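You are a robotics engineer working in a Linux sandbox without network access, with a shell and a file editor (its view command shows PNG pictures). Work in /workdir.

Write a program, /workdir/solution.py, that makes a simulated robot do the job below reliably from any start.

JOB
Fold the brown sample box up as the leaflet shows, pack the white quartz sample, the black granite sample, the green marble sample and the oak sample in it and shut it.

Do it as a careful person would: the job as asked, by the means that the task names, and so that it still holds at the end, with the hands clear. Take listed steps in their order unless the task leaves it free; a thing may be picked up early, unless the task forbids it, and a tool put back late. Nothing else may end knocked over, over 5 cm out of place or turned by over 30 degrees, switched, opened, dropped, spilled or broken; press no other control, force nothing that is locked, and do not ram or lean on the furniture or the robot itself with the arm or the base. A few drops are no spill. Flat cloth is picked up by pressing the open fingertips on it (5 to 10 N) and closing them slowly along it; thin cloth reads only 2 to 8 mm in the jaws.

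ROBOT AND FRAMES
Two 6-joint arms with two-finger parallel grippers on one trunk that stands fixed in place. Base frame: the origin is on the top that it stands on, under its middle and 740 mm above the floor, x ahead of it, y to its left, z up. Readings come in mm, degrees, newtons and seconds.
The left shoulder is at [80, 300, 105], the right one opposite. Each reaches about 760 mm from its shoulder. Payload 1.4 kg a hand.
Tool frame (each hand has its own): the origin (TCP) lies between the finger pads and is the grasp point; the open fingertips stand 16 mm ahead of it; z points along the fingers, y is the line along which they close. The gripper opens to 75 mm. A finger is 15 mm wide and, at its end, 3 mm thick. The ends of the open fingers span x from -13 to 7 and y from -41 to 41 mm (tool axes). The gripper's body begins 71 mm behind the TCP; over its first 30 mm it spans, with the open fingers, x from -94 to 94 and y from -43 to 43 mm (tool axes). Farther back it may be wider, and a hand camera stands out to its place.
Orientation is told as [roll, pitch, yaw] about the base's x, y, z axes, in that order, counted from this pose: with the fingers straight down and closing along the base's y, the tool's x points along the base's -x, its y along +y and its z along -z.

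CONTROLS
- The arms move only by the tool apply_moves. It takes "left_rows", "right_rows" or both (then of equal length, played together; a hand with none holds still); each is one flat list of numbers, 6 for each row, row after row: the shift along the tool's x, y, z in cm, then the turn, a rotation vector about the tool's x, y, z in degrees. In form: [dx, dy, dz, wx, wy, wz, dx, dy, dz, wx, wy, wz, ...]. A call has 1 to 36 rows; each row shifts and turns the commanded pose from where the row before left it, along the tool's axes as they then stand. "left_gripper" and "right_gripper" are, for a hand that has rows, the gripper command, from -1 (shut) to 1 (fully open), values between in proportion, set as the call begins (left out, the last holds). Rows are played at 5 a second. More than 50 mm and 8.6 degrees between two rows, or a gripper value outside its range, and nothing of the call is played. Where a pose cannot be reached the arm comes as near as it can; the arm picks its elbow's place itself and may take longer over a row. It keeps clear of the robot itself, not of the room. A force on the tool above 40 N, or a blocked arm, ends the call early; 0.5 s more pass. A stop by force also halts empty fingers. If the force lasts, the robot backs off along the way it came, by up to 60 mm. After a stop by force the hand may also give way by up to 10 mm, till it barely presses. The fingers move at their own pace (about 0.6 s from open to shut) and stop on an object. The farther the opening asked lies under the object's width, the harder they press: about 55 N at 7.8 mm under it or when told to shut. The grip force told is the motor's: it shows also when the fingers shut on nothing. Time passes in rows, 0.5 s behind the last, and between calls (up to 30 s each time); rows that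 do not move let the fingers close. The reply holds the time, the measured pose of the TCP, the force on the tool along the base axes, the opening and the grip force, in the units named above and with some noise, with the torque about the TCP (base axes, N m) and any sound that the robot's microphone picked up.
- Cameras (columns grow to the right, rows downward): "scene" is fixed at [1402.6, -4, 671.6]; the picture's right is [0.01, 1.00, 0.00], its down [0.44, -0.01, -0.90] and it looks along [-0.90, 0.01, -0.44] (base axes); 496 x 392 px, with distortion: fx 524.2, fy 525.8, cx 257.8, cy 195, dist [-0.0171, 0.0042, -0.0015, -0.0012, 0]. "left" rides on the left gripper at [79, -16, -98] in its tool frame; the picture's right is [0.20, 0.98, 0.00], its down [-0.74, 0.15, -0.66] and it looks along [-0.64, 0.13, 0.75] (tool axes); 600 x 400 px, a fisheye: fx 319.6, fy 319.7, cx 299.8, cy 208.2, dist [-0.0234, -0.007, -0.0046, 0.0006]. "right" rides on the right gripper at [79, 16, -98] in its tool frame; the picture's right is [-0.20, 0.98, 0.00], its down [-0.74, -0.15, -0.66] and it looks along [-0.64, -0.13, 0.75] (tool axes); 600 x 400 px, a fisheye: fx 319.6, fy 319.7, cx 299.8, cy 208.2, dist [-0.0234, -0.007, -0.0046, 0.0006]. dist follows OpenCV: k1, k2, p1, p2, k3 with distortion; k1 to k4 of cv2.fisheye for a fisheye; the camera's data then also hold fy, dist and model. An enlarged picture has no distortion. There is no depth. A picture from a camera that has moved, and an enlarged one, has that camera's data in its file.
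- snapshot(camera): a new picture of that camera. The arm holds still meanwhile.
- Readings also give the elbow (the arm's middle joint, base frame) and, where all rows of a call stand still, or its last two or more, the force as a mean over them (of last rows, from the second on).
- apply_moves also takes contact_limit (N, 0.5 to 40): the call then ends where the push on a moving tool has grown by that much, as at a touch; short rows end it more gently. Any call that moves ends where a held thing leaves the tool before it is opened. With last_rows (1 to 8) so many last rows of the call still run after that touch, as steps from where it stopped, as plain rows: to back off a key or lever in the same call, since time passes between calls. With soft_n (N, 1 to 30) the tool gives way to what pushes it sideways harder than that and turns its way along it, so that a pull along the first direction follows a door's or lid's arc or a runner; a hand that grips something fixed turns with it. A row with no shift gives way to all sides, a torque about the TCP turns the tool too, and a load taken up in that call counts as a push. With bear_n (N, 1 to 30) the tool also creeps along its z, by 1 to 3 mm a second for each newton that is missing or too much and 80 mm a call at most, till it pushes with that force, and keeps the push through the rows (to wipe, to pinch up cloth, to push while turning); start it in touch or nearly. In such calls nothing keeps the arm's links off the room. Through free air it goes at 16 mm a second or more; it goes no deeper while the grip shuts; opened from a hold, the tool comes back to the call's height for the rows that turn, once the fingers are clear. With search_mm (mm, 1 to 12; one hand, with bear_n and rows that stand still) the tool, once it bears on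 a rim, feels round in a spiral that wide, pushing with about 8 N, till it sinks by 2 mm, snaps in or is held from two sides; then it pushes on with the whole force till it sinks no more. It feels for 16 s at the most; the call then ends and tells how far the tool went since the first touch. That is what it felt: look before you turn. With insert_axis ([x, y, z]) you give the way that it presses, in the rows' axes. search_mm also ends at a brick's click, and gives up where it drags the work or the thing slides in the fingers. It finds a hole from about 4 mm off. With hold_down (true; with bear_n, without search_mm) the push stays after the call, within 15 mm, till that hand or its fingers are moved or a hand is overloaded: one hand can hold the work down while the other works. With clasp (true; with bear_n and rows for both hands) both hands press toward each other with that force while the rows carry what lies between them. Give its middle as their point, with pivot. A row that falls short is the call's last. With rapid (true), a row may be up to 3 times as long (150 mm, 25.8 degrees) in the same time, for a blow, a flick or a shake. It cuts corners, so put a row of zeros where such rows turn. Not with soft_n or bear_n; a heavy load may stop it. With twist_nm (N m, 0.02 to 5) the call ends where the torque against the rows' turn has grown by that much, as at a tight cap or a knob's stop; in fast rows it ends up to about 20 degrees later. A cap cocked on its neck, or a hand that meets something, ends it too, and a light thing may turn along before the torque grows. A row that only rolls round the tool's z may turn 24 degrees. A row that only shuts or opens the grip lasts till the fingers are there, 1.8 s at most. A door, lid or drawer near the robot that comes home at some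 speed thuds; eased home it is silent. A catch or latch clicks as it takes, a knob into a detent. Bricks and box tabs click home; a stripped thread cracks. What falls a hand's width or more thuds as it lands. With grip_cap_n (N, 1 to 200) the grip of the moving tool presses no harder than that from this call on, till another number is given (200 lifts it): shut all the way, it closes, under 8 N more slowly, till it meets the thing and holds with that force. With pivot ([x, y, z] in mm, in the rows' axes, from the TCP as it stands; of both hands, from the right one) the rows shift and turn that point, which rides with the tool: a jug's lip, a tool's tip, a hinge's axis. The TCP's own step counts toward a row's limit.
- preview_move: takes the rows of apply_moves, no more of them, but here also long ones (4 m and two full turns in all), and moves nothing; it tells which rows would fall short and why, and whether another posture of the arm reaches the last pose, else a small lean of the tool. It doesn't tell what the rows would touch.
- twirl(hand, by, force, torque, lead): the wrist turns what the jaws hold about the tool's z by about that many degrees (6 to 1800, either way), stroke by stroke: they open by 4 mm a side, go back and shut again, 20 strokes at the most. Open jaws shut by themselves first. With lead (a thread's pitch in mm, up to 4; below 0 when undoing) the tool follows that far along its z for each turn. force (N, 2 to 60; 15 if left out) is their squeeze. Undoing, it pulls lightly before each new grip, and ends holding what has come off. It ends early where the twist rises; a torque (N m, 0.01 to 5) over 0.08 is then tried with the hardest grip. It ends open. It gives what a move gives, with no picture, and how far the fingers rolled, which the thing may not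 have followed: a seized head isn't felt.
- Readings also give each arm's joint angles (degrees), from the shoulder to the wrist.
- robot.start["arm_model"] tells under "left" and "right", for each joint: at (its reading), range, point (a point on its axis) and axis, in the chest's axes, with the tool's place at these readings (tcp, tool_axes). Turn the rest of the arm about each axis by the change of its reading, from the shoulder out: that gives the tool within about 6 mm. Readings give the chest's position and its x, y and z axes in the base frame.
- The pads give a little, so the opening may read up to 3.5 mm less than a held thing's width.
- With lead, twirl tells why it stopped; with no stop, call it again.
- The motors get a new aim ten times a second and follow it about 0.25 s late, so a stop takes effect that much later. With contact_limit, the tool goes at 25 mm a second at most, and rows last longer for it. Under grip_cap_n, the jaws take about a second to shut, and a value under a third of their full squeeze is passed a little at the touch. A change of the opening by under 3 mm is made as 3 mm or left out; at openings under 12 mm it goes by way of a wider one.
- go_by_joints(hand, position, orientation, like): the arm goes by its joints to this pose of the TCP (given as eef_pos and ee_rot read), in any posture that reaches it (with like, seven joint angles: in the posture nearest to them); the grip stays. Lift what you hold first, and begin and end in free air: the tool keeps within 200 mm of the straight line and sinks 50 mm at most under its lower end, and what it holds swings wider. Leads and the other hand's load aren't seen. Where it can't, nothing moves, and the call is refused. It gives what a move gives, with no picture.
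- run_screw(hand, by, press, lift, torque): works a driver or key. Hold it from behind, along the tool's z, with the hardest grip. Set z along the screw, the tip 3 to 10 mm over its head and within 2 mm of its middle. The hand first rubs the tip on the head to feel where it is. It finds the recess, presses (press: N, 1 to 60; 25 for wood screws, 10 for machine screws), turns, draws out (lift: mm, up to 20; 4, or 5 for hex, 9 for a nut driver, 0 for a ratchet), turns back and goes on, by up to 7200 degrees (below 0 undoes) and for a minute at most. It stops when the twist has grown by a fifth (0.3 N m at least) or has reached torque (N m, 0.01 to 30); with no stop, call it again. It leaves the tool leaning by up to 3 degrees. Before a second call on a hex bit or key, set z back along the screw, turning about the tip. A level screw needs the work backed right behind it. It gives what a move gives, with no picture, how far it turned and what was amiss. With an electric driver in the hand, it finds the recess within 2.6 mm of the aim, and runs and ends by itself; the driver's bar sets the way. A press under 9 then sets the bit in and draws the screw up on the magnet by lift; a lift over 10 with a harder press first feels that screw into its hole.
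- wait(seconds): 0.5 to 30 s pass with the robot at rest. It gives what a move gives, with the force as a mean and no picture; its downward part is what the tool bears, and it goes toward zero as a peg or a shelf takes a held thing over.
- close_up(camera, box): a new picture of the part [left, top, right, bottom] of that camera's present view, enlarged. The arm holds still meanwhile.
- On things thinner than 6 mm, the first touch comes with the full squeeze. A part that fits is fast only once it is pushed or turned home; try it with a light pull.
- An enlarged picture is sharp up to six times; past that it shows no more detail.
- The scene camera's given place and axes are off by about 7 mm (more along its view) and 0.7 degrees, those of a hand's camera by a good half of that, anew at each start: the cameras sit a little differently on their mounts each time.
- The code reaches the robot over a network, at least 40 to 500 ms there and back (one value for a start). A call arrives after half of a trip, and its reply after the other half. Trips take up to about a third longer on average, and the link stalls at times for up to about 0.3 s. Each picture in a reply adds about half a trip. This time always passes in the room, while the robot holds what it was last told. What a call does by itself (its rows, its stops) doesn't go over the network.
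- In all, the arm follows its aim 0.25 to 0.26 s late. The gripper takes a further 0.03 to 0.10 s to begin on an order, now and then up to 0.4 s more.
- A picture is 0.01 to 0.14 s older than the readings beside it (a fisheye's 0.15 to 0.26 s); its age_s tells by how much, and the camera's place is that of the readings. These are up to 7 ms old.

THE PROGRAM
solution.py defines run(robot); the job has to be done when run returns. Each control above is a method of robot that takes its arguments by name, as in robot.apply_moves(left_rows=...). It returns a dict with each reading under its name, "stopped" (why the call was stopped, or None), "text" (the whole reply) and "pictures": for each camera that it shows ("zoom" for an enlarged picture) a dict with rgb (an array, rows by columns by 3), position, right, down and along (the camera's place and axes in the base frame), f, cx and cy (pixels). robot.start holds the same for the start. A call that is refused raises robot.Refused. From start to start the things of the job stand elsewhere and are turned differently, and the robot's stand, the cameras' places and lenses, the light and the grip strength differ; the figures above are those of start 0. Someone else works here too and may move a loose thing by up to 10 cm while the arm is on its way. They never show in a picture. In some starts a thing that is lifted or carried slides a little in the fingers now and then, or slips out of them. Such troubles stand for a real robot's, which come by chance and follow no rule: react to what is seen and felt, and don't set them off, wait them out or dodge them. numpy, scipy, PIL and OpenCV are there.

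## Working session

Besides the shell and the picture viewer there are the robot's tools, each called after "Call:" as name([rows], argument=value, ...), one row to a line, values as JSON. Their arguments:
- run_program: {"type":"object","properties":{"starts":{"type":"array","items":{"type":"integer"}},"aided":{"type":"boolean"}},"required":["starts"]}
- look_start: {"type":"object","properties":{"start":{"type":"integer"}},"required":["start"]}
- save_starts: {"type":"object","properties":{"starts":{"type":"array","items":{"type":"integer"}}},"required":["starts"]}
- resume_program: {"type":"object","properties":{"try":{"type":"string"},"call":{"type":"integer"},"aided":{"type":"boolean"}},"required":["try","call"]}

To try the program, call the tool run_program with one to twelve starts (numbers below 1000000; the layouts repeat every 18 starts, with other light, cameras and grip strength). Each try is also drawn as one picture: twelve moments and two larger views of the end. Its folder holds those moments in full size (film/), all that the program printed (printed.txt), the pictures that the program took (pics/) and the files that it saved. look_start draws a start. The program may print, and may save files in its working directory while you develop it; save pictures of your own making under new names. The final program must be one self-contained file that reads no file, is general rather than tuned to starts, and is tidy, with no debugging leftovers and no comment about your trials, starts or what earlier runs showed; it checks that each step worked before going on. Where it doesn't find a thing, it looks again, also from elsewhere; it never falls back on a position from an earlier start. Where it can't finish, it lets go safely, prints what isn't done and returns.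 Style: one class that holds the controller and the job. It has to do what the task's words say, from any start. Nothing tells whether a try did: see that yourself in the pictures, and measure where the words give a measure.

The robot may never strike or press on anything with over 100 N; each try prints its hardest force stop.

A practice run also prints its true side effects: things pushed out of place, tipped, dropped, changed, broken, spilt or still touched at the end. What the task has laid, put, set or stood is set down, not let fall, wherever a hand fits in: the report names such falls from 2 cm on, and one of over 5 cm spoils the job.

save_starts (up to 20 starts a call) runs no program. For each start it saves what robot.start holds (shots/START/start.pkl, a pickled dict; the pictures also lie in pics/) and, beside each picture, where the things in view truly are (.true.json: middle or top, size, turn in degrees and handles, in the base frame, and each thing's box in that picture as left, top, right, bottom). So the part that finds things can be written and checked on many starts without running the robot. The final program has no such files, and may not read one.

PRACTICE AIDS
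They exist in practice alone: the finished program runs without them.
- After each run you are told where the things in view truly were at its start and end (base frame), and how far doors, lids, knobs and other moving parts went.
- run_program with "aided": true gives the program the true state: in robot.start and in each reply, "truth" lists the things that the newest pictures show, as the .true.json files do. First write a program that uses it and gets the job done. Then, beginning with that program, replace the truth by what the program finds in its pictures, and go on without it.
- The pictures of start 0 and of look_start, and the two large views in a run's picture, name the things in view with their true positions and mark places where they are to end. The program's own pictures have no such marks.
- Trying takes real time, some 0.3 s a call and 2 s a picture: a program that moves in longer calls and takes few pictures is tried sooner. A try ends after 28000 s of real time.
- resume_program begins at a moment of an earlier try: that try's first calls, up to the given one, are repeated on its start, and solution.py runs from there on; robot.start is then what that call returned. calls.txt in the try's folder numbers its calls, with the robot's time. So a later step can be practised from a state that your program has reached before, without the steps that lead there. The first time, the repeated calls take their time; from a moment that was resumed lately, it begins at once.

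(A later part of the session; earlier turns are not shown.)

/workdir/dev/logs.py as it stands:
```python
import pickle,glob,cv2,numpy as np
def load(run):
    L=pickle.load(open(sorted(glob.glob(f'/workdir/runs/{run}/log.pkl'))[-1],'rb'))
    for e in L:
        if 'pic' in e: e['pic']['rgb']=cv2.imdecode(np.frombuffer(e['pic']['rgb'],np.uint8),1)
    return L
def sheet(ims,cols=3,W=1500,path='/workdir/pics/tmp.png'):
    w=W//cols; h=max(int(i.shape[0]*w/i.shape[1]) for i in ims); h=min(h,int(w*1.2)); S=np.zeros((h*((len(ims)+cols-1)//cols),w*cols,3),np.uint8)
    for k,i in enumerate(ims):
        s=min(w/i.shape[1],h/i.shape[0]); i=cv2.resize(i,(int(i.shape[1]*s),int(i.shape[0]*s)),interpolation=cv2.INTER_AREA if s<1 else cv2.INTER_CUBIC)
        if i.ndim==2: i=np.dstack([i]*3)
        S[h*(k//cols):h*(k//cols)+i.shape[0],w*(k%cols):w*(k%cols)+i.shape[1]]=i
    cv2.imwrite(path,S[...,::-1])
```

```bash
cd /workdir; for r in 031 032 038 039; do d=$(ls -d runs/$r* | tail -1); echo "=== $d"; cut -c1-200 $d/printed.txt | tail -42; done
```

```text
=== runs/031_start6
push   77s l 75.2,1.1,38.6 e8.7,1.1,2.6 F-1.9,0.2,-1.8 op0 | LS=60 RS=95 | 283 -50 2 75 0
push   78s l 51.0,1.4,31.0 e-0.5,1.4,-1.0 F-3.8,-0.2,-1.5 op0 | LS=60 RS=132 | 283 -50 2 75 0
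held   87s l 50.8,1.5,30.7 e-0.7,1.5,-1.3 F-3.8,-0.2,-1.3 op0 | LS=60 RS=132 | 283 -50 2 75 0
off    88s l 122.9,-2.4,68.8 e1.4,-2.4,-1.2 F-0.3,0.3,0.4 op0 | LS=60 RS=78 | 283 -50 2 75 0
push   98s r -77.1,1.5,35.2 e-10.6,1.5,-0.8 F1.9,0.3,-1.1 op0 | LS=94 RS=78 | 283 -50 2 75 0
push   99s r -52.6,1.9,27.9 e-4.1,1.9,-2.1 F4.3,0.1,-1.0 op0 | LS=134 RS=78 | 283 -50 2 75 0
held   108s r -52.1,2.0,27.8 e-3.6,2.0,-2.2 F4.2,0.1,-0.8 op0 | LS=134 RS=78 | 283 -49 2 75 0
off    110s r -124.0,0.1,69.8 e-2.5,0.1,-0.2 F0.4,0.1,-0.2 op0 | LS=79 RS=78 | 283 -49 2 75 0
MARK sides 62
sweep  126s LFE=129 LS=83 RS=72 | 277 -45 2 74 0 finger -11 -19 op 55 [ 0.   2.1 -0.4]
pinch  128s LFE=140 LS=88 RS=72 | 277 -45 2 74 0 finger -19 -28 op 24 [ 0.7  1.4 -0.3]
off    130s LFE=74 LS=72 RS=72 | 277 -45 2 74 0 finger -26 -25 op 45 [-0.  -0.1  1.1]
sweep  137s LFE=74 LS=86 RS=72 LBE=124 | 277 -45 2 74 0 finger -29 -28 op 55 [-2.2 -0.6 -2.4]
pinch  138s LFE=74 LS=92 RS=72 LBE=142 | 277 -45 2 74 0 finger -24 -33 op 24 [-0.3 -0.6 -1.1]
off    140s LFE=74 LS=75 RS=72 LBE=75 | 277 -45 2 74 0 finger -25 -23 op 45 [-0.1 -0.4  0.9]
LIMIT left [-32.   50.9  37.   90.7  -4.8 -17.7]
LIMIT left [-31.6  60.   19.7 100.   -2.5 -16.9]
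LIMIT left [-31.6  55.7  30.5  93.5  -2.5 -16.9]
LIMIT left [-31.6  53.9  36.3  89.5  -2.5 -16.9]
sweep  161s LFE=73 LS=76 RFE=150 RS=76 LBE=75 | 278 -44 2 74 0 finger -13 -27 op 55 [0.5 0.6 0.5]
pinch  162s LFE=73 LS=76 RFE=151 RS=83 LBE=75 | 278 -44 2 74 0 finger -19 -31 op 24 [-0.6  0.5 -0.5]
off    164s LFE=73 LS=76 RFE=82 RS=69 LBE=75 | 278 -44 2 74 0 finger -25 -24 op 45 [-0.3  0.2 -0.8]
sweep  172s LFE=71 LS=76 RFE=82 RS=81 LBE=75 RBE=107 | 280 -44 2 73 0 finger -31 -31 op 55 [ 2.6 -0.5 -4.9]
pinch  174s LFE=71 LS=76 RFE=82 RS=87 LBE=75 RBE=133 | 280 -44 2 73 0 finger -20 -32 op 24 [-0.5 -0.5 -2.5]
off    176s LFE=71 LS=76 RFE=82 RS=76 LBE=75 RBE=69 | 280 -44 2 73 0 finger -27 -25 op 45 [ 0.5 -0.3  1. ]
MARK ears 93
=== runs/032_start6
LIMIT right [ 32.9  50.6  39.1  91.    3.1 -39.2]
edge   193s LFE=71 LS=76 RFE=82 RS=76 LBE=75 RBE=69 | 282 -46 2 73 0 pad 99.3 -4.9 op 40.6 F [-0.2  7.3 -3.8]
load   194s LFE=71 LS=76 RFE=82 RS=76 LBE=75 RBE=69 | 282 -46 2 73 0 pad 96.9 -5.6 op 41.2 F [-0.4 13.3 -5.7]
th20   196s LFE=71 IW=2 WT=3 FW=2 LS=76 RFE=82 RS=76 LBE=75 RBE=69 | 282 -46 2 73 0 pad 96.6 3.9 op 41.2 F [-0.6 13.9  1. ]
th45   198s LFE=71 IW=26 WT=16 LS=76 RFE=82 RS=76 LBE=75 RBE=69 | 281 -46 2 73 0 pad 85.8 27.0 op 41.2 F [-0.6 13.5 -4.9]
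let    200s LFE=71 IW=9 WT=3 LS=76 RFE=82 RS=76 LBE=75 RBE=69 | 281 -46 2 73 0 pad 105.5 10.8 op 40.0 F [-0.1  0.3 -0.1]
load   202s LFE=71 IW=10 WT=3 LS=76 RFE=82 RS=76 LBE=74 RBE=69 | 281 -46 2 73 0 pad 97.3 -4.4 op 40.6 F [-0.6  5.1 -1.9]
up15   204s LFE=71 IW=19 WT=12 FW=7 LS=76 RFE=82 RS=76 LBE=74 RBE=69 | 281 -46 2 73 0 pad 89.3 21.4 op 40.3 F [-0.8  5.2  0.4]
up30   205s LFE=71 IW=24 WT=16 FW=16 LS=76 RFE=82 RS=76 LBE=74 RBE=69 | 281 -46 2 73 0 pad 77.7 40.6 op 40.3 F [-0.8  4.   0.7]
up50   207s LFE=71 IW=23 WT=16 FW=35 LS=76 RFE=82 RS=76 LBE=74 RBE=69 | 281 -46 2 73 0 pad 58.5 63.0 op 40.3 F [-0.7  2.3  0.7]
up70   208s LFE=75 IW=21 WT=15 FW=53 LS=73 RFE=82 RS=76 LBE=74 RBE=69 | 281 -46 2 73 0 pad 34.6 74.2 op 40.3 F [-0.4  2.3 -0.2]
up100  210s LFE=95 IW=17 WT=11 FW=92 LS=73 RFE=95 RS=75 LBE=74 RBE=69 | 281 -46 2 73 0 pad -13.2 76.0 op 40.3 F [-0.4  1.8 -0.3]
free   212s LFE=74 IW=10 WT=5 FW=44 LS=73 RFE=82 RS=75 LBE=74 RBE=69 | 281 -46 2 73 0 pad 70.6 81.7 op 40.0 F [ 0.1  0.1 -0.3]
MARK frontup 112
LIMIT right [ 30.7  52.7  28.3  96.8  -0.3 -41.3]
roll   217s LFE=78 IW=12 WT=7 FW=60 LS=72 RFE=82 RS=75 LBE=74 RBE=69 | 281 -46 2 73 0 in 45.0 68.4 op 49.9 F [-0.3  1.  -0.8]
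roll   220s LFE=88 IW=13 WT=7 FW=86 LS=72 RFE=88 RS=75 LBE=74 RBE=69 | 281 -46 2 73 0 in 1.0 77.1 op 49.9 F [-0.2  1.2  1.4]
roll   221s LFE=106 IW=17 WT=12 FW=95 LS=72 RFE=110 RS=74 LBE=74 RBE=69 | 281 -46 2 73 0 in -17.4 74.4 op 49.6 F [-0.4  2.3 -0.2]
roll   222s LFE=115 IW=24 WT=30 FW=97 LS=72 RFE=121 RS=74 LBE=74 RBE=69 | 281 -46 2 73 0 in -29.4 64.9 op 49.9 F [-0.3  2.1 -3.3]
roll   224s LFE=121 IW=25 WT=39 FW=98 LS=73 RFE=124 RS=73 LBE=74 RBE=69 | 281 -46 2 73 0 in -31.6 58.8 op 49.9 F [-0.1  0.1 -8. ]
roll   225s LFE=122 IW=26 WT=41 FW=98 LS=74 RFE=124 RS=73 LBE=74 RBE=69 | 281 -46 1 73 0 in -31.1 56.9 op 49.9 F [  0.2  -1.3 -11.8]
back   226s LFE=123 IW=27 WT=46 FW=96 LS=77 RFE=124 RS=76 LBE=74 RBE=69 | 281 -46 1 73 0 in -30.0 54.5 op 33.8 F [  0.2  -1.6 -11.8]
down   227s LFE=123 IW=27 WT=47 FW=96 LS=77 RFE=125 RS=76 LBE=74 RBE=69 | 281 -46 1 73 0 in -30.1 53.7 op 33.8 F [  0.6  -2.3 -17.6]
down   228s LFE=123 IW=29 WT=50 FW=95 LS=79 RFE=125 RS=78 LBE=74 RBE=69 | 281 -46 1 73 0 in -29.1 52.3 op 24.2 F [  0.6  -3.2 -18.6]
pinch  230s LFE=124 IW=30 WT=53 FW=94 LS=81 RFE=126 RS=80 LBE=74 RBE=69 | 281 -46 1 73 0 in -27.4 50.8 op 8.7 F [  0.2  -4.6 -17. ]
pinch  232s LFE=121 IW=27 WT=59 FW=93 LS=83 RFE=124 RS=82 LBE=74 RBE=69 | 281 -46 2 73 0 in -23.5 49.7 op 3.4 F [  0.2  -4.4 -16.5]
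off    235s LFE=80 IW=14 WT=43 FW=54 LS=80 RFE=82 RS=78 LBE=74 RBE=69 | 281 -46 2 73 0 in -18.8 90.4 op 29.4 F [-0.1 -0.2 -0.2]
MARK rolled 128
=== runs/038_start6
STOPPED stopped in row 2 (right hand): the held thing left the tool; the commanded pose is now the measured one
pinch  254s LFE=90 IW=81 WT=78 FW=88 LS=88 RFE=90 RS=88 LBE=74 RBE=69 | 278 -48 2 75 0 in -22.5 7.9 op 26.4 F [0. 0. 0.] 1.9
pinch  256s LFE=90 IW=83 WT=82 FW=89 LS=89 RFE=90 RS=89 LBE=74 RBE=69 | 275 -47 2 75 0 in -19.9 8.0 op 20.5 F [-0.  -0.1 -0. ] 2.1
pinch  257s LFE=90 IW=87 WT=80 FW=89 LS=88 RFE=90 RS=88 LBE=74 RBE=69 | 274 -47 2 75 0 in -18.8 8.4 op 18.6 F [ 0.  -0.1 -0.2] 5.3
pinch  258s LFE=90 IW=92 WT=77 FW=89 LS=88 RFE=90 RS=88 LBE=74 RBE=69 | 274 -47 2 75 0 in -18.0 8.4 op 17.1 F [ 0.  -0.1 -0.2] 7.2
STOPPED stopped in row 2 (right hand): the held thing left the tool; the commanded pose is now the measured one
pinch  260s LFE=90 IW=104 WT=75 FW=90 LS=88 RFE=90 RS=88 LBE=74 RBE=69 | 271 -46 2 75 0 in -15.5 9.0 op 12.4 F [0. 0. 0.] 0.1
time_s: 260.1
left_eef_pos: [254.0, -30.8, 21.6]
left_ee_rot: [23.9, -14.8, -110.1]
left_wrist_force: [0.0, 1.3, -0.5]
left_mean force: [-0.11, -0.01, -0.19]
left_ft_torque: [-0.03, -0.03, 0.04]
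left_opening: 0.0
left_finger_force: 37.8
left_joint angles: [67.4, 13.1, 0.0, 118.1, 22.0, 98.0, -41.5]
left_elbow: [91.0, 226.1, 361.9]
right_eef_pos: [332.8, -69.2, 28.6]
right_ee_rot: [-1.6, -2.0, 72.7]
right_wrist_force: [0.0, 0.4, 0.8]
right_mean force: [-0.06, -0.11, 0.29]
right_ft_torque: [-0.02, 0.02, 0.0]
right_opening: 12.4
right_finger_force: 0.1
right_joint angles: [43.9, 27.5, 0.0, 92.1, 57.9, 90.5, -28.8]
right_elbow: [162.1, -201.9, 339.2]
right joints allow a turn about the tool's z of: [150.0, -90.0]
chest position: [0.0, -0.2, 105.3]
chest axes: [[1.0, 0.0, 0.0], [0.0, 1.0, 0.0], [0.0, 0.0, 1.0]]
stopped in row 2 (right hand): the held thing left the tool; the commanded pose is now the measured one
up     261s LFE=90 IW=103 WT=76 FW=90 LS=88 RFE=90 RS=88 LBE=74 RBE=69 | 273 -46 2 75 0 in -10.6 16.9 op 12.4 F [-0.1 -0.  -0.4] 0.3
MARK snapped 146
grip   262s LFE=90 IW=104 WT=76 FW=90 LS=89 RFE=90 RS=89 LBE=74 RBE=69 | 273 -46 2 75 0 in -9.7 17.1 op 8.7 F [-0.1 -0.2 -0.5] 35.8
push   264s LFE=90 IW=104 WT=76 FW=90 LS=89 RFE=90 RS=89 LBE=74 RBE=69 | 274 -46 2 75 0 in -9.2 16.0 op 8.7 F [ 0.  -0.5 -6. ] 36.3
push   265s LFE=90 IW=104 WT=76 FW=90 LS=89 RFE=90 RS=89 LBE=74 RBE=69 | 274 -46 2 75 0 in -9.5 15.3 op 8.7 F [  0.2  -0.8 -10.7] 35.6
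push   266s LFE=90 IW=104 WT=76 FW=90 LS=89 RFE=90 RS=89 LBE=74 RBE=69 | 274 -46 2 75 0 in -10.2 14.6 op 8.7 F [  0.3  -1.  -15.4] 35.5
push   267s LFE=90 IW=104 WT=76 FW=90 LS=89 RFE=90 RS=89 LBE=74 RBE=69 | 274 -46 2 75 0 in -10.0 13.9 op 8.7 F [  0.5  -1.  -20. ] 35.6
push   268s LFE=90 IW=104 WT=77 FW=90 LS=89 RFE=90 RS=89 LBE=74 RBE=69 | 274 -46 2 75 0 in -10.0 13.2 op 8.7 F [  0.6  -1.1 -24.7] 35.5
open   272s LFE=90 IW=102 WT=77 FW=90 LS=89 RFE=90 RS=89 LBE=74 RBE=69 | 274 -47 2 75 0 in -12.3 15.3 op 15.8 F [-0.  -0.2 -0.7] 0.1
open   273s LFE=90 IW=102 WT=77 FW=90 LS=89 RFE=90 RS=89 LBE=74 RBE=69 | 274 -47 2 75 0 in -18.7 15.3 op 29.8 F [-0.  -0.2 -0.7] 0.0
off    276s LFE=90 IW=102 WT=77 FW=90 LS=89 RFE=90 RS=89 LBE=74 RBE=69 | 274 -47 2 75 0 in -18.4 88.4 op 29.8 F [ 0.  -0.1  0.7] 0.0
MARK rolled 157
=== runs/039_start6
seat   292s r -0.2,-71.1,45.2 e-0.2,0.9,-1.8 F0.6,-0.6,-19.1 op0 | LFE=90 IW=95 WT=84 FW=90 LS=89 RFE=90 RS=89 LBE=74 RBE=69 | 274 -47 2 75 0
off    294s r -1.0,-71.9,90.7 e-1.0,0.1,-1.3 F0.1,-0.2,0.5 op0 | LFE=90 IW=94 WT=85 FW=89 LS=89 RFE=90 RS=89 LBE=74 RBE=69 | 274 -47 2 75 0
grip   301s r -0.6,-74.2,24.0 e-0.6,-1.2,2.0 F0.3,0.0,-1.0 op9 | LFE=90 IW=96 WT=85 FW=90 LS=89 RFE=90 RS=89 LBE=74 RBE=69 | 273 -47 2 75 0
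moved  305s r 20.0,-185.3,24.3 e-0.3,-1.0,0.3 F0.1,0.1,-0.1 op9 | LFE=90 IW=96 WT=85 FW=90 LS=89 RFE=90 RS=89 LBE=74 RBE=69 | 384 -61 4 83 0
left   309s r 19.4,-185.3,82.9 e-0.9,-1.0,0.9 F0.1,0.1,-0.3 op36 | LFE=90 IW=95 WT=84 FW=89 LS=89 RFE=90 RS=89 LBE=74 RBE=69 | 383 -60 2 83 0
MARK moved 173
load   320s LFE=90 IW=95 WT=84 FW=89 LS=89 RFE=90 RS=89 LBE=74 RBE=68 | 384 -61 2 83 0 pad 33.6 1.2 op 41.2 F [15.6  0.9 -5.3]
STOPPED stopped in row 2 (right hand): the arm was blocked (hand on something outside); the commanded pose is now the measured one
['right hand out of reach, approached as far as the arm can: row 2 (row 2: the arm would meet the other arm; short by 8.0 mm and 1.0 degrees)']
th15   321s LFE=90 IW=95 WT=84 FW=89 LS=89 RFE=90 RS=89 LBE=74 RBE=68 | 379 -64 2 84 0 pad 45.3 4.4 op 40.0 F [0. 0. 0.]
['right hand out of reach, approached as far as the arm can: row 2 (row 2: the arm would meet the other arm; short by 6.0 mm and 1.0 degrees)']
th36   322s LFE=90 IW=95 WT=84 FW=89 LS=89 RFE=90 RS=89 LBE=74 RBE=68 | 382 -59 2 81 0 pad -0.5 11.4 op 40.0 F [8.  0.5 4.7]
let    324s LFE=90 IW=95 WT=84 FW=89 LS=89 RFE=90 RS=89 LBE=74 RBE=68 | 382 -58 2 81 0 pad 127.0 11.5 op 40.0 F [11.2  0.3  3.1]
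load   327s LFE=90 IW=95 WT=84 FW=89 LS=89 RFE=90 RS=89 LBE=74 RBE=68 | 382 -58 2 81 0 pad 71.3 3.5 op 40.0 F [ 19.3  -0.2 -13.9]
th25   329s LFE=90 IW=95 WT=84 FW=89 LS=89 RFE=90 RS=89 LBE=74 RBE=68 | 382 -58 2 81 0 pad 29.8 23.6 op 40.0 F [14.7  0.6 -8.4]
th45   330s LFE=90 IW=95 WT=84 FW=89 LS=89 RFE=90 RS=89 LBE=74 RBE=68 | 382 -58 2 81 0 pad 39.5 24.6 op 40.0 F [10.9  0.5 -2.4]
th60   331s LFE=90 IW=95 WT=84 FW=89 LS=89 RFE=90 RS=89 LBE=74 RBE=68 | 382 -58 2 81 0 pad 46.6 22.3 op 40.0 F [8.9 0.2 3.5]
th85   333s LFE=90 IW=95 WT=84 FW=89 LS=89 RFE=90 RS=89 LBE=74 RBE=68 | 382 -58 2 81 0 pad 41.1 16.0 op 40.0 F [ 7.3 -0.4 11.1]
free   334s LFE=90 IW=95 WT=84 FW=89 LS=89 RFE=90 RS=89 LBE=74 RBE=68 | 382 -58 2 81 0 pad 100.8 48.5 op 40.0 F [10.2 -1.1 14.3]
push   338s LFE=90 IW=95 WT=84 FW=89 LS=89 RFE=90 RS=89 LBE=74 RBE=68 | 382 -57 2 81 0 pad 65.8 18.3 op 0.0 F [ 9.5 -0.2 10.5]
push   340s LFE=90 IW=95 WT=84 FW=89 LS=89 RFE=90 RS=89 LBE=74 RBE=68 | 382 -57 2 81 0 pad 45.4 9.1 op 0.0 F [ 8.5 -0.9 14.3]
push   341s LFE=90 IW=95 WT=84 FW=89 LS=89 RFE=90 RS=89 LBE=74 RBE=68 | 382 -57 2 81 0 pad 47.7 1.1 op 0.0 F [ 8.3 -0.3 11.3]
push   342s LFE=90 IW=95 WT=84 FW=89 LS=89 RFE=90 RS=89 LBE=74 RBE=68 | 382 -57 2 81 0 pad 48.1 0.8 op 0.0 F [7.9 0.3 6. ]
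off    345s LFE=90 IW=95 WT=84 FW=89 LS=89 RFE=90 RS=89 LBE=74 RBE=68 | 382 -57 2 81 0 pad 97.6 83.9 op 0.0 F [10.1 -1.2 11.9]
MARK lw 196
["right hand out of reach, approached as far as the arm can: row 3 (row 3: the arm would meet the robot's body; short by 4.0 mm and 0.0 degrees)"]
load   352s LFE=90 IW=95 WT=84 FW=89 LS=89 RFE=90 RS=89 LBE=74 RBE=68 | 365 -83 2 87 0 pad -51.6 35.7 op 40.0 F [-4.4 -0.3 -7.1]
th15   354s LFE=90 IW=95 WT=84 FW=89 LS=89 RFE=90 RS=89 LBE=74 RBE=68 | 366 -82 2 87 0 pad -63.1 53.3 op 40.0 F [-4.1 -0.3 -7.5]
th36   355s LFE=90 IW=95 WT=84 FW=89 LS=89 RFE=90 RS=89 LBE=74 RBE=68 | 366 -82 2 87 0 pad -74.2 49.8 op 40.0 F [-2.8 -0.3 -6.6]
let    357s LFE=90 IW=95 WT=84 FW=89 LS=89 RFE=90 RS=89 LBE=74 RBE=68 | 363 -86 2 87 0 pad 45.2 28.9 op 40.0 F [-1.4  0.3 -7.4]
load   360s LFE=90 IW=95 WT=84 FW=89 LS=89 RFE=90 RS=89 LBE=74 RBE=68 | 363 -86 2 87 0 pad -25.0 35.3 op 40.0 F [-4.5 -0.3 -7.6]
th25   362s LFE=90 IW=95 WT=84 FW=89 LS=89 RFE=90 RS=89 LBE=74 RBE=68 | 363 -86 2 87 0 pad -41.5 57.8 op 40.0 F [-3.9 -0.5 -7.2]
th45   363s LFE=90 IW=95 WT=84 FW=89 LS=89 RFE=90 RS=89 LBE=74 RBE=68 | 363 -86 2 87 0 pad -33.1 57.2 op 40.0 F [-3.5 -0.1 -7.8]
th60   364s LFE=90 IW=95 WT=84 FW=89 LS=89 RFE=90 RS=89 LBE=74 RBE=68 | 363 -86 2 87 0 pad -28.3 55.2 op 40.0 F [-2.9 -0.  -8. ]
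th85   366s LFE=90 IW=95 WT=84 FW=89 LS=89 RFE=90 RS=89 LBE=74 RBE=68 | 363 -86 2 87 0 pad -34.9 50.9 op 40.0 F [-2.1  0.  -7.5]
free   367s LFE=90 IW=95 WT=84 FW=89 LS=89 RFE=90 RS=89 LBE=74 RBE=68 | 362 -88 2 87 0 pad 25.3 69.8 op 40.0 F [-0.7  0.2 -5.8]
push   371s LFE=90 IW=95 WT=84 FW=89 LS=89 RFE=90 RS=89 LBE=74 RBE=68 | 362 -88 2 87 0 pad -12.2 49.8 op 0.0 F [-2.   0.3 -8.3]
push   373s LFE=90 IW=95 WT=84 FW=89 LS=89 RFE=90 RS=89 LBE=74 RBE=68 | 362 -88 2 87 0 pad -35.5 44.1 op 0.0 F [-1.8  0.2 -7.9]
push   374s LFE=90 IW=95 WT=84 FW=89 LS=89 RFE=90 RS=89 LBE=74 RBE=68 | 362 -88 2 87 0 pad -31.6 28.8 op 0.0 F [-1.2  0.5 -8.1]
push   375s LFE=90 IW=95 WT=84 FW=89 LS=89 RFE=90 RS=89 LBE=74 RBE=68 | 362 -88 2 87 0 pad -28.3 22.8 op 0.0 F [-0.9  0.5 -8.6]
off    378s LFE=90 IW=95 WT=84 FW=89 LS=89 RFE=90 RS=89 LBE=74 RBE=68 | 362 -88 2 87 0 pad 31.7 105.9 op 0.0 F [-1.   0.6 -6.3]
MARK rw 218
```

```bash
cd /workdir; for r in 033 034 035 036 037 046; do d=$(ls -d runs/$r* | tail -1); echo "=== $d"; grep -v '^STATE' $d/solution.py | awk '/^def run/{f=1} f' | cut -c1-220 | tail -8; head -2 $d/calls.txt | cut -c1-150; cut -c1-170 $d/printed.txt | grep -v '^LIMIT' | grep -v '^left_\|^right_' | head -22; done
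```

```text
=== runs/033_start6
def run(robot):
    d=X(robot)
    again(d,'left','right',1,[([(-10,36),(-25,32,-4,-2),(-31,25,-4,-6),(-34,20,-5,-9),(-35,18,-6,-13)],8)])
    again(d,'right','left',-1,[([(-10,36),(-28,30,-4,-2),(-35,22,-4,-7),(-37,18,-5,-10)],8)]); d.mark('sides'); d.zoom(d.b,150)
1 0.8 s go_by_joints
2 1.8 s go_by_joints
push   77s l 75.1,0.6,39.4 e8.6,0.6,3.4 F-1.9,0.2,-2.1 op0 | LS=60 RS=95 | 283 -49 2 75 0
push   78s l 51.8,1.0,30.8 e0.3,1.0,-1.2 F-4.0,-0.2,-1.5 op0 | LS=60 RS=131 | 283 -49 2 75 0
push   79s l 48.7,1.4,27.1 e3.2,1.4,2.1 F-5.0,-0.1,-7.2 op0 | LS=60 RFE=-4 RS=137 RBE=-4 | 283 -49 2 75 0
push   80s l 46.2,1.5,24.9 e3.7,1.5,4.9 F-6.5,-0.1,-11.4 op0 | LS=60 RFE=-11 RS=140 RBE=-11 | 283 -49 2 75 0
push   81s l 44.1,1.6,21.8 e2.6,1.6,3.8 F-7.3,-0.1,-14.9 op0 | LS=60 RFE=-23 RS=145 RBE=-23 | 283 -49 1 75 0
held   89s l 40.0,1.6,15.2 e-1.5,1.6,-2.8 F-6.0,-0.2,-11.7 op0 | LS=60 RFE=-69 RS=158 RBE=-69 | 283 -50 2 75 0
off    92s l 120.2,-0.8,68.8 e-1.3,-0.8,-1.2 F0.1,0.0,0.7 op0 | LS=60 RFE=-34 RS=92 RBE=-35 | 283 -50 2 75 0
push   102s r -76.5,1.5,35.4 e-10.0,1.5,-0.6 F1.9,0.5,-1.1 op0 | LS=94 RFE=-34 RS=85 RBE=-35 | 283 -49 2 75 0
push   103s r -53.1,1.2,26.7 e-4.6,1.2,-3.3 F4.2,0.0,-0.4 op0 | LS=134 RFE=-34 RS=85 RBE=-35 | 283 -49 2 75 0
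push   104s r -51.0,1.3,24.0 e-9.5,1.3,2.0 F6.2,0.4,-9.9 op0 | LFE=-8 LS=139 RFE=-34 RS=85 LBE=-8 RBE=-35 | 283 -49 2 75 0
push   105s r -49.1,1.5,21.0 e-9.6,1.5,3.0 F7.5,0.3,-13.6 op0 | LFE=-19 LS=144 RFE=-34 RS=85 LBE=-19 RBE=-35 | 283 -49 1 75 0
held   113s r -47.4,1.6,19.8 e-7.9,1.6,1.8 F7.0,0.2,-12.6 op0 | LFE=-28 LS=147 RFE=-34 RS=85 LBE=-28 RBE=-34 | 283 -49 2 75 0
off    115s r -122.9,-1.0,69.1 e-1.4,-1.0,-0.9 F0.0,0.2,0.4 op0 | LFE=-13 LS=87 RFE=-34 RS=85 LBE=-13 RBE=-34 | 283 -49 2 75 0
MARK sides 67
=== runs/034_start6
    d=X(robot)
    for h,g,sx,th0 in (('right','left',-1,-45),('left','right',1,-60)):
        d.park(g); d.boxframe(); press(d,g,hold(d,g,(-sx*35,0),d.yaw+90+90*sx,30,d.yaw+90))
        for sy in (-1,1): ear(d,h,sx,sy,th0=th0)
        d.park(h); release(d,g)
    d.park(g); d.mark('ears'); d.zoom(d.b,150)
    front(d,'right','left')
    roll(d,'right'); d.mark('rolled')
1 0.8 s go_by_joints
2 1.8 s go_by_joints
sweep  133s LFE=2 LS=103 RFE=-29 RS=80 LBE=-13 RBE=-26 | 277 -39 2 73 0 finger -5 -20 op 55 [1.1 2.4 0.6]
pinch  135s LFE=2 LS=111 RFE=-29 RS=80 LBE=-13 RBE=-26 | 277 -39 2 73 0 finger -12 -34 op 24 [1.6 0.8 0. ]
off    137s LS=87 RFE=-28 RS=80 LBE=-13 RBE=-26 | 277 -39 2 73 0 finger -23 -25 op 45 [0.2 0.1 1.8]
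sweep  144s LS=93 RFE=-28 RS=80 LBE=44 RBE=-26 | 292 -44 2 80 0 finger -14 -6 op 55 [-0.9 -4.6 -2.9]
pinch  146s LS=93 RFE=-28 RS=80 LBE=50 RBE=-27 | 294 -45 2 81 0 finger -14 -13 op 24 [ 0.7 -4.1 -3.2]
off    148s LS=87 RFE=-28 RS=80 LBE=24 RBE=-27 | 294 -45 2 81 0 finger -25 -23 op 45 [-0.3 -0.7  1.4]
sweep  168s LS=78 RFE=136 RS=88 LBE=24 RBE=-27 | 290 -45 2 82 0 finger -14 -15 op 55 [ 0.2  2.2 -1. ]
pinch  169s LS=78 RFE=142 RS=87 LBE=24 RBE=-27 | 290 -45 2 82 0 finger -21 -28 op 24 [-0.2  1.  -0.1]
off    171s LS=78 RFE=77 RS=79 LBE=24 RBE=-27 | 290 -45 2 82 0 finger -25 -24 op 45 [-0.4  0.1 -0.9]
sweep  180s LS=77 RFE=77 RS=81 LBE=24 RBE=-26 | 290 -45 2 82 0 finger -14 -29 op 55 [ 0.3  0.  -0.3]
pinch  181s LS=77 RFE=77 RS=86 LBE=24 RBE=-26 | 290 -45 2 82 0 finger -21 -37 op 24 [-0.3  0.1 -0.6]
off    183s LS=77 RFE=77 RS=86 LBE=24 RBE=-26 | 290 -45 2 82 0 finger -25 -26 op 45 [0.  0.1 1. ]
MARK ears 98
Traceback (most recent call last):
  File "solution.py", line 316, in run
    front(d,'right','left')
    ~~~~~^^^^^^^^^^^^^^^^^^
  File "solution.py", line 275, in front
=== runs/035_start6
def run(robot):
    d=X(robot)
    roll(d,'right'); d.mark('rolled')
1 0.8 s go_by_joints
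2 1.8 s go_by_joints
roll   238s LFE=82 IW=14 WT=44 FW=61 LS=78 RFE=82 RS=78 LBE=74 RBE=69 | 281 -46 2 73 0 in 11.8 74.6 op 50.5 F [-0.1  0.5  0.7]
roll   240s LFE=85 IW=14 WT=50 FW=73 LS=77 RFE=85 RS=77 LBE=74 RBE=69 | 281 -46 2 73 0 in -7.9 71.6 op 50.5 F [-0.   0.5  0.2]
roll   242s LFE=94 IW=18 WT=55 FW=82 LS=78 RFE=95 RS=78 LBE=74 RBE=69 | 281 -46 2 73 0 in -22.5 64.3 op 50.5 F [-0.2  0.3 -2. ]
roll   243s LFE=109 IW=23 WT=59 FW=92 LS=83 RFE=110 RS=83 LBE=74 RBE=69 | 281 -46 2 73 0 in -34.5 53.0 op 50.5 F [-0.1 -0.3 -4.3]
roll   244s LFE=107 IW=26 WT=66 FW=91 LS=86 RFE=109 RS=86 LBE=74 RBE=69 | 281 -46 2 73 0 in -33.0 48.3 op 50.5 F [ 0.1 -1.2 -6.8]
back   245s LFE=99 IW=27 WT=74 FW=87 LS=88 RFE=104 RS=88 LBE=74 RBE=69 | 281 -46 2 73 0 in -30.1 45.6 op 33.8 F [ 0.1 -1.  -7.5]
down   246s LFE=89 IW=27 WT=82 FW=82 LS=88 RFE=95 RS=89 LBE=74 RBE=69 | 281 -46 2 73 0 in -25.8 43.3 op 33.5 F [  0.6  -1.  -12.6]
down   248s LFE=89 IW=26 WT=82 FW=85 LS=88 RFE=93 RS=89 LBE=74 RBE=69 | 281 -46 2 73 0 in -19.0 43.4 op 24.2 F [  0.7  -1.1 -13.9]
pinch  249s LFE=90 IW=21 WT=92 FW=88 LS=89 RFE=90 RS=89 LBE=74 RBE=69 | 281 -46 2 73 0 in -7.7 44.1 op 10.8 F [  0.6  -1.3 -13.1]
pinch  251s LFE=89 IW=15 WT=90 FW=87 LS=89 RFE=89 RS=89 LBE=74 RBE=69 | 281 -46 2 73 0 in -2.0 46.3 op 3.7 F [  0.7  -1.2 -13.9]
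off    255s LFE=80 IW=14 WT=49 FW=54 LS=80 RFE=82 RS=78 LBE=74 RBE=69 | 281 -46 2 73 0 in -16.3 90.0 op 30.4 F [0.2 0.4 0.1]
MARK rolled 143
=== runs/036_start6
def run(robot):
    d=X(robot)
    roll2(d,'right'); d.mark('rolled')
1 0.8 s go_by_joints
2 1.8 s go_by_joints
roll   238s LFE=82 IW=14 WT=45 FW=61 LS=78 RFE=82 RS=78 LBE=74 RBE=69 | 281 -46 2 73 0 in 9.9 76.8 op 45.6 F [-0.   0.6  0.6]
roll   240s LFE=85 IW=14 WT=51 FW=73 LS=78 RFE=85 RS=77 LBE=74 RBE=69 | 281 -46 2 73 0 in -9.7 73.5 op 45.3 F [-0.   0.6  0.3]
roll   241s LFE=96 IW=18 WT=55 FW=84 LS=78 RFE=96 RS=78 LBE=74 RBE=69 | 281 -46 2 73 0 in -26.3 65.2 op 45.6 F [-0.1  0.3 -1.5]
roll   242s LFE=106 IW=23 WT=59 FW=90 LS=82 RFE=107 RS=82 LBE=74 RBE=69 | 281 -46 2 73 0 in -34.8 54.7 op 45.6 F [ 0.1 -0.8 -4.1]
roll   244s LFE=107 IW=27 WT=66 FW=91 LS=86 RFE=109 RS=86 LBE=74 RBE=69 | 281 -46 2 73 0 in -35.7 47.4 op 45.6 F [ 0.4 -1.7 -7.4]
roll   245s LFE=106 IW=35 WT=62 FW=91 LS=87 RFE=108 RS=87 LBE=74 RBE=69 | 281 -46 1 73 0 in -35.7 44.6 op 45.6 F [  0.5  -2.2 -11.9]
roll   246s LFE=106 IW=42 WT=60 FW=91 LS=87 RFE=108 RS=88 LBE=74 RBE=69 | 281 -46 1 73 0 in -35.1 42.3 op 45.6 F [  0.7  -2.5 -13.7]
down   247s LFE=90 IW=39 WT=97 FW=90 LS=90 RFE=91 RS=90 LBE=74 RBE=69 | 281 -46 2 73 0 in -27.3 25.1 op 29.8 F [ 0.2 -0.7 -5.4]
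down   248s LFE=90 IW=60 WT=96 FW=90 LS=90 RFE=90 RS=90 LBE=74 RBE=69 | 281 -46 2 73 0 in -15.4 24.6 op 18.0 F [ 0.1 -0.4 -4. ]
pinch  250s LFE=90 IW=74 WT=87 FW=90 LS=89 RFE=90 RS=89 LBE=74 RBE=69 | 281 -46 1 73 0 in -14.5 25.3 op 16.1 F [-0.1 -0.9 -4.3]
pinch  251s LFE=90 IW=76 WT=86 FW=90 LS=89 RFE=90 RS=89 LBE=74 RBE=69 | 281 -46 1 73 0 in -14.3 25.3 op 15.8 F [-0.1 -1.  -4.4]
off    254s LFE=80 IW=40 WT=51 FW=54 LS=80 RFE=82 RS=78 LBE=74 RBE=69 | 281 -46 2 73 0 in -19.9 87.2 op 29.4 F [-0.1 -0.1  1.4]
MARK rolled 144
=== runs/037_start6
def run(robot):
    d=X(robot)
    roll2(d,'right'); d.mark('rolled')
1 0.8 s go_by_joints
2 1.8 s go_by_joints
roll   238s LFE=82 IW=14 WT=44 FW=62 LS=78 RFE=82 RS=78 LBE=74 RBE=69 | 281 -46 2 73 0 in 9.4 76.7 op 45.6 F [0.1 0.5 0.7]
roll   240s LFE=85 IW=14 WT=50 FW=73 LS=77 RFE=85 RS=77 LBE=74 RBE=69 | 281 -46 2 73 0 in -9.8 73.9 op 45.6 F [0.1 0.5 0.1]
roll   241s LFE=96 IW=18 WT=55 FW=83 LS=78 RFE=96 RS=78 LBE=74 RBE=69 | 281 -46 2 73 0 in -26.2 65.2 op 45.3 F [-0.1  0.4 -1.5]
roll   242s LFE=106 IW=23 WT=60 FW=90 LS=82 RFE=107 RS=82 LBE=74 RBE=69 | 281 -46 2 73 0 in -35.2 54.3 op 45.6 F [ 0.1 -0.7 -4. ]
roll   244s LFE=105 IW=27 WT=67 FW=91 LS=86 RFE=108 RS=87 LBE=74 RBE=69 | 281 -46 2 73 0 in -36.6 46.9 op 45.6 F [ 0.2 -1.8 -7.2]
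roll   245s LFE=93 IW=33 WT=88 FW=91 LS=89 RFE=93 RS=89 LBE=74 RBE=69 | 281 -46 2 73 0 in -33.9 30.9 op 45.6 F [ 0.3 -1.1 -5.3]
roll   246s LFE=93 IW=34 WT=96 FW=91 LS=90 RFE=93 RS=90 LBE=74 RBE=69 | 281 -46 2 73 0 in -33.5 23.1 op 45.6 F [ 0.3 -0.9 -4.5]
STOPPED stopped in row 2 (right hand): the held thing left the tool; the commanded pose is now the measured one
down   247s LFE=90 IW=40 WT=98 FW=90 LS=90 RFE=91 RS=90 LBE=74 RBE=69 | 281 -46 2 73 0 in -27.9 23.3 op 30.1 F [0. 0. 0.]
STOPPED stopped in row 2 (right hand): the held thing left the tool; the commanded pose is now the measured one
down   250s LFE=90 IW=65 WT=95 FW=89 LS=90 RFE=90 RS=90 LBE=74 RBE=69 | 277 -46 2 74 0 in -19.3 22.3 op 18.9 F [0. 0. 0.]
MARK half 138
slide  251s LFE=90 IW=64 WT=87 FW=88 LS=89 RFE=90 RS=89 LBE=74 RBE=69 | 284 -48 2 74 0 in -26.6 2.1 op 32.2 F [ 0.1  0.2 -2.9]
slide  252s LFE=90 IW=64 WT=87 FW=88 LS=89 RFE=90 RS=89 LBE=74 RBE=69 | 284 -49 2 74 0 in -27.5 4.5 op 32.2 F [0.1 0.4 0.8]
STOPPED stopped in row 3 (right hand): the held thing left the tool; the commanded pose is now the measured one
pinch  254s LFE=90 IW=75 WT=88 FW=89 LS=89 RFE=90 RS=89 LBE=74 RBE=69 | 280 -47 3 74 1 in -20.8 5.1 op 22.9 F [0. 0. 0.]
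3.2
STOPPED stopped in row 3 (right hand): the held thing left the tool; the commanded pose is now the measured one
pinch  255s LFE=90 IW=109 WT=70 FW=90 LS=88 RFE=90 RS=88 LBE=74 RBE=69 | 279 -47 2 74 0 in -15.1 5.4 op 18.3 F [0. 0. 0.]
0.1
pinch  256s LFE=90 IW=109 WT=70 FW=90 LS=88 RFE=90 RS=88 LBE=74 RBE=69 | 279 -47 2 74 0 in -11.7 6.3 op 13.3 F [-0.1 -0.  -0.1]
0.0
=== runs/046_start6
    for sx,wait in ((-1,0),(1,3)):
        d.do(d.fold_ear,[dict(sx=sx,sy=1,flip=f,first=45,shut=5,wait=wait) for f in (1,-1)],d.presses([(-35*sx,-30),(0,-30)]))
    d.mark('ears')
    d.do(d.raise_back,WALL_STYLES); fake(d,back_wall=48); d.zoom()
    d.do(d.shift_box,[dict(w,to=(410,-70,130)) for w in WALL_STYLES]); fake(d,(410,-70,130)); d.mark('raised'); d.zoom()
    for sx in (-1,1):
        d.do(d.fold_wing,[dict(sx=sx,rise=r) for r in (50,65,80)],d.presses([(0,-35),(-35,-35),(35,-35),(0,0)]))
    d.mark('wings'); d.zoom()
1 0.8 s go_by_joints
2 1.8 s go_by_joints
DO shift_box right {'way': -1, 'lean': 20, 'to': (350, -60, 80)} room 64
slid    r -23,-41,23 e-0,-1,0 F-0,0,0 op9 | LBE=74 RBE=68 | 349 -62 2 80 0 
DO fold_ear right {'sx': -1, 'sy': 1, 'flip': -1, 'first': 45, 'shut': 5, 'wait': 0} room 7
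sweep   r -85,68,32 e3,-5,2 F-1,-0,-2 op55 | LBE=130 RBE=68 | 349 -62 2 80 0 
pinch   r -72,67,32 e-5,8,2 F1,-1,-1 op24 | LBE=139 RBE=68 | 349 -62 2 80 0 
pinch   r -77,65,32 e-2,8,2 F0,-1,-1 op6 | LBE=172 RBE=68 | 349 -62 2 80 0 
off     r -73,73,78 e0,1,-2 F-0,-0,1 op45 | LBE=91 RBE=68 | 349 -62 2 80 0 
DO fold_ear left {'sx': 1, 'sy': 1, 'flip': -1, 'first': 45, 'shut': 5, 'wait': 3} room 7
sweep   l 87,72,34 e-1,-2,4 F1,-1,-2 op55 | LBE=91 RBE=123 | 351 -60 2 80 0 
pinch   l 72,69,34 e5,10,4 F-1,-1,-2 op24 | LBE=91 RBE=135 | 351 -60 2 80 0 
pinch   l 76,68,34 e1,10,4 F-0,-1,-2 op5 | LBE=91 RBE=172 | 351 -60 2 80 0 
off     l 74,72,77 e1,-0,-3 F0,-0,1 op45 | LBE=91 RBE=100 | 351 -60 2 80 0 
MARK ears 210
DO raise_back left {'way': 1, 'lean': 35} room 50
grip    l 16,-74,24 e1,-1,2 F-0,0,-1 op9 | LBE=91 RBE=100 | 351 -60 2 80 0 
tilt    l 15,-57,73 e0,-0,4 F-1,-1,-1 op9 | LBE=91 RBE=99 BW=17 | 345 -59 27 80 18 
tilt    l 14,-14,124 e-1,-0,6 F-1,-2,-2 op9 | LBE=90 RBE=99 BW=43 | 327 -57 55 80 44 
tilt    l 14,70,157 e-1,-3,8 F1,2,-0 op9 | LBE=90 RBE=98 BW=78 | 291 -54 78 79 80 
down    l 14,-74,24 e-1,-1,3 F-0,0,-1 op9 | LBE=90 RBE=98 BW=33 | 351 -62 2 80 0 
off     l 15,-73,72 e-0,0,-0 F-0,0,0 op36 | LBE=90 RBE=98 BW=33 | 350 -62 2 80 0 
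DO shift_box left {'way': 1, 'lean': 35, 'to': (410, -70, 130)} room 51
slid    l 69,-101,27 e1,-5,4 F-0,0,-0 op9 | LBE=90 RBE=98 BW=33 | 415 -71 3 130 1 
```

```bash
cd /workdir; ls runs/*/pics/*left*.png runs/*/pics/*right*.png 2>/dev/null | grep -v '/000_' | awk -F/ '{print $2}' | uniq -c | tail -20; cat dev/cal.py; python3 - <<'E'
import sys; sys.path.insert(0,'dev')
from logs import *
L=load('060_start0'); print([e['tag'] for e in L]); print({k:(v if k!='rgb' else v.shape) for k,v in L[2]['pic'].items()})
sheet([e['pic']['rgb'] for e in L][:11],4,1800)
E
```

```text
      1 004_start1
      6 005_start6
     10 007_start14
     28 009_start1
     28 009_start11
      4 010_start6
      7 011_start6
      4 012_start6
      6 013_start6
     10 060_start0
     10 060_start13
     10 060_start3
     10 060_start5
      8 060_start7
     10 060_start9
class Cal(Dev):
    """commands and poses in the true frame"""
    def __init__(s,robot):
        s.x=np.zeros(15); s.C=np.diag(np.r_[[1.5,1,1,1.5,2,2.5]*2,1,1,.5]**2); s.mount={h:None for h in SY}
        s.robot=robot; s.r=robot.start; s.things={}; s.note(robot.start); s.raw={h:s.read(h) for h in SY}; s.calls=0
    def off(s,h): return s.x[:6] if h=='left' else s.x[6:12]
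    def read(s,h): return Dev.pose(s,h)
    def true(s,h,p,R,off=None): return fk(h,ik(h,p,R)+(s.off(h) if off is None else off))
    def toraw(s,h,p,R):
        q=ik(h,p,R)
        if q is None: raise RuntimeError(f'unreachable {h} {p}')
        return fk(h,q-s.off(h))
    def pose(s,h): return s.true(h,*s.read(h))
    @property
    def cmd(s): return {h:s.true(h,*s.raw[h]) for h in SY}
    def sync(s):
        for h in SY:
            p,R=s.read(h); s.note(s.robot.go_by_joints(hand=h,position=[float(v) for v in p+[0,0,10]],orientation=[float(v) for v in to_rpy(R)])); s.raw[h]=(p+[0,0,10],R)
    def move(s,left=None,right=None,mm=30,deg=7,grip=None,hold=0,**kw):
        ways={h:[s.toraw(h,*x) for x in s.steps(h,w if isinstance(w,list) else [w],mm,deg)] for h,w in (('left',left),('right',right)) if w is not None}
        n=max(len(w) for w in ways.values())+hold
        for h,w in ways.items():
            w+=[w[-1]]*(n-len(w)); m=min(margin(h,*x) for x in w)
            if m<0: print('UNREACHABLE',h,m,[ik(h,*x) for x in w if margin(h,*x)<0][:1])
        for a in range(0,n,36):
            args={}
            for h,w in ways.items():
                p,R=s.raw[h]; rows=[]
                for q,Q in w[a:a+36]:
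                    rows+=list(R.T@(q-p)/10)+list(rotvec(R.T@Q)); p,R=q,Q
                args[h+'_rows']=[round(float(v),4) for v in rows]; s.raw[h]=(p,R)
                if grip and h in grip: args[h+'_gripper']=float(grip[h]/37.5-1)
            r=s.note(s.robot.apply_moves(**args,**kw))
            if 'short' in r['text']: print([l for l in r['text'].split('\n') if 'short' in l])
            if r['stopped']:
                for h in ways: s.raw[h]=s.read(h)
                break
        return r
    def jmove(s,h,p,R,**kw):
        a,b=ik(h,*s.cmd[h]),ik(h,p,R); n=int(max(abs(b-a))/4)+1; p0=s.cmd[h][0]
        return s.move(**{h:[(p0+(p-p0)*k/n,fk(h,a+(b-a)*k/n)[1]) for k in range(1,n+1)]},**kw)
    def boxframe(s):
        b=s.things['box']; s.x[12:]=[*b['centre'][:2],b['yaw']]
    @property
    def yaw(s): return s.x[14]
    @property
    def B(s): return rot('z',s.x[14])
    @property
    def b(s): return np.r_[s.x[12:14],0]
    def camera(s,h,pic,x=None):
        p,R=s.read(h); pt,Rt=s.true(h,p,R); D=Rt@R.T; m=s.mount[h] if s.mount[h] is not None else np.zeros(3)
        return dict(pic,position=pt+D@(pic['position']-p)+Rt@m,**{k:D@pic[k] for k in ('right','down','along')})
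    def calibrate(s,h,poses):
        shots=[]
        for p,R in poses:
            s.jmove(h,p,R,hold=1); r=s.snap(h); shots.append((r['pictures'][h],s.r))
        pic=dict(shots[-1][0],rgb=np.max([a['rgb'] for a,b in shots],0))
        s.mount[h]=mount_shift(pic,*s.read(h),s.r[h+'_opening']); print('mount',s.mount[h])
        for k,(pic,r) in enumerate(shots):
            s.r=r; s.see(h,wide=k==0,pic=pic)
    def see(s,h,keep=None,wide=False,pic=None):
        pic=pic or s.snap(h)['pictures'][h]
        P,T,K,I=flat_points()
        if keep is not None: m=keep(P); P,T,K=P[m],T[m],K[m]
        cam=s.camera(h,pic); p,R=s.pose(h); q=ik(h,*s.read(h))
        x,sc,fr,H=fit_pose(cam,P@s.B.T+s.b,T@s.B.T,K,p,sig=(7,3) if wide else (4,1.5))
        def pred(y):
            pp,RR=fk(h,q+(y[:6] if h=='left' else y[6:12])); Z=s.B@rot('z',y[14]).T
            return np.r_[Z@(pp-np.r_[y[12:14],0])+s.b-p,rotvec(Z@RR@R.T)]
        J=np.stack([pred(s.x+.01*e)/.01 for e in np.eye(15)],1)
        N=np.linalg.inv(H/4+np.eye(6)*1e-4)+np.diag([.7,.7,.7,.3,.3,.3])**2
        G=s.C@J.T@np.linalg.inv(J@s.C@J.T+N); s.x=s.x+G@x; s.C=s.C-G@J@s.C
        print('see',h,x,round(sc),round(fr,2),'off',s.off(h),'box',s.x[12:])
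    def loc(s,h,off=TIP,tag=''):
        p,R=s.pose(h); c,C=s.cmd[h]
        print(tag,h[0],'t',s.r['time_s'],'tip',(p+R@off-s.b)@s.B,'cmd',(c+C@off-s.b)@s.B,'drot',rotvec(R@C.T)@s.B,'F',np.array(s.r[h+'_wrist_force'])@s.B,'op',s.r[h+'_opening'])
    def angles(s,tag=''): print('   ',tag,{k:round(v['now']) for k,v in s.things.items() if 'now' in v and abs(v['now'])>0.5},'box',s.things['box']['centre'],s.things['box']['yaw'],s.things['box']['tilt'])
['scene', 'survey left', 'survey right', 'survey left', 'survey right', 'view left', 'view left', 'view left', 'view right', 'view right', 'view right']
{'position': array([ 192.2, -284.6,  314.2]), 'right': array([0.1885, 0.9791, 0.0773]), 'down': array([ 0.4399, -0.1546,  0.8846]), 'along': array([ 0.8781, -0.1328, -0.4599]), 'f': 319.6, 'cx': 299.8, 'cy': 208.2, 'fy': 319.7, 'dist': array([-0.0234, -0.007 , -0.0046,  0.0006]), 'model': 'fisheye', 'age_s': 0.183, 'rgb': (400, 600, 3)}
```

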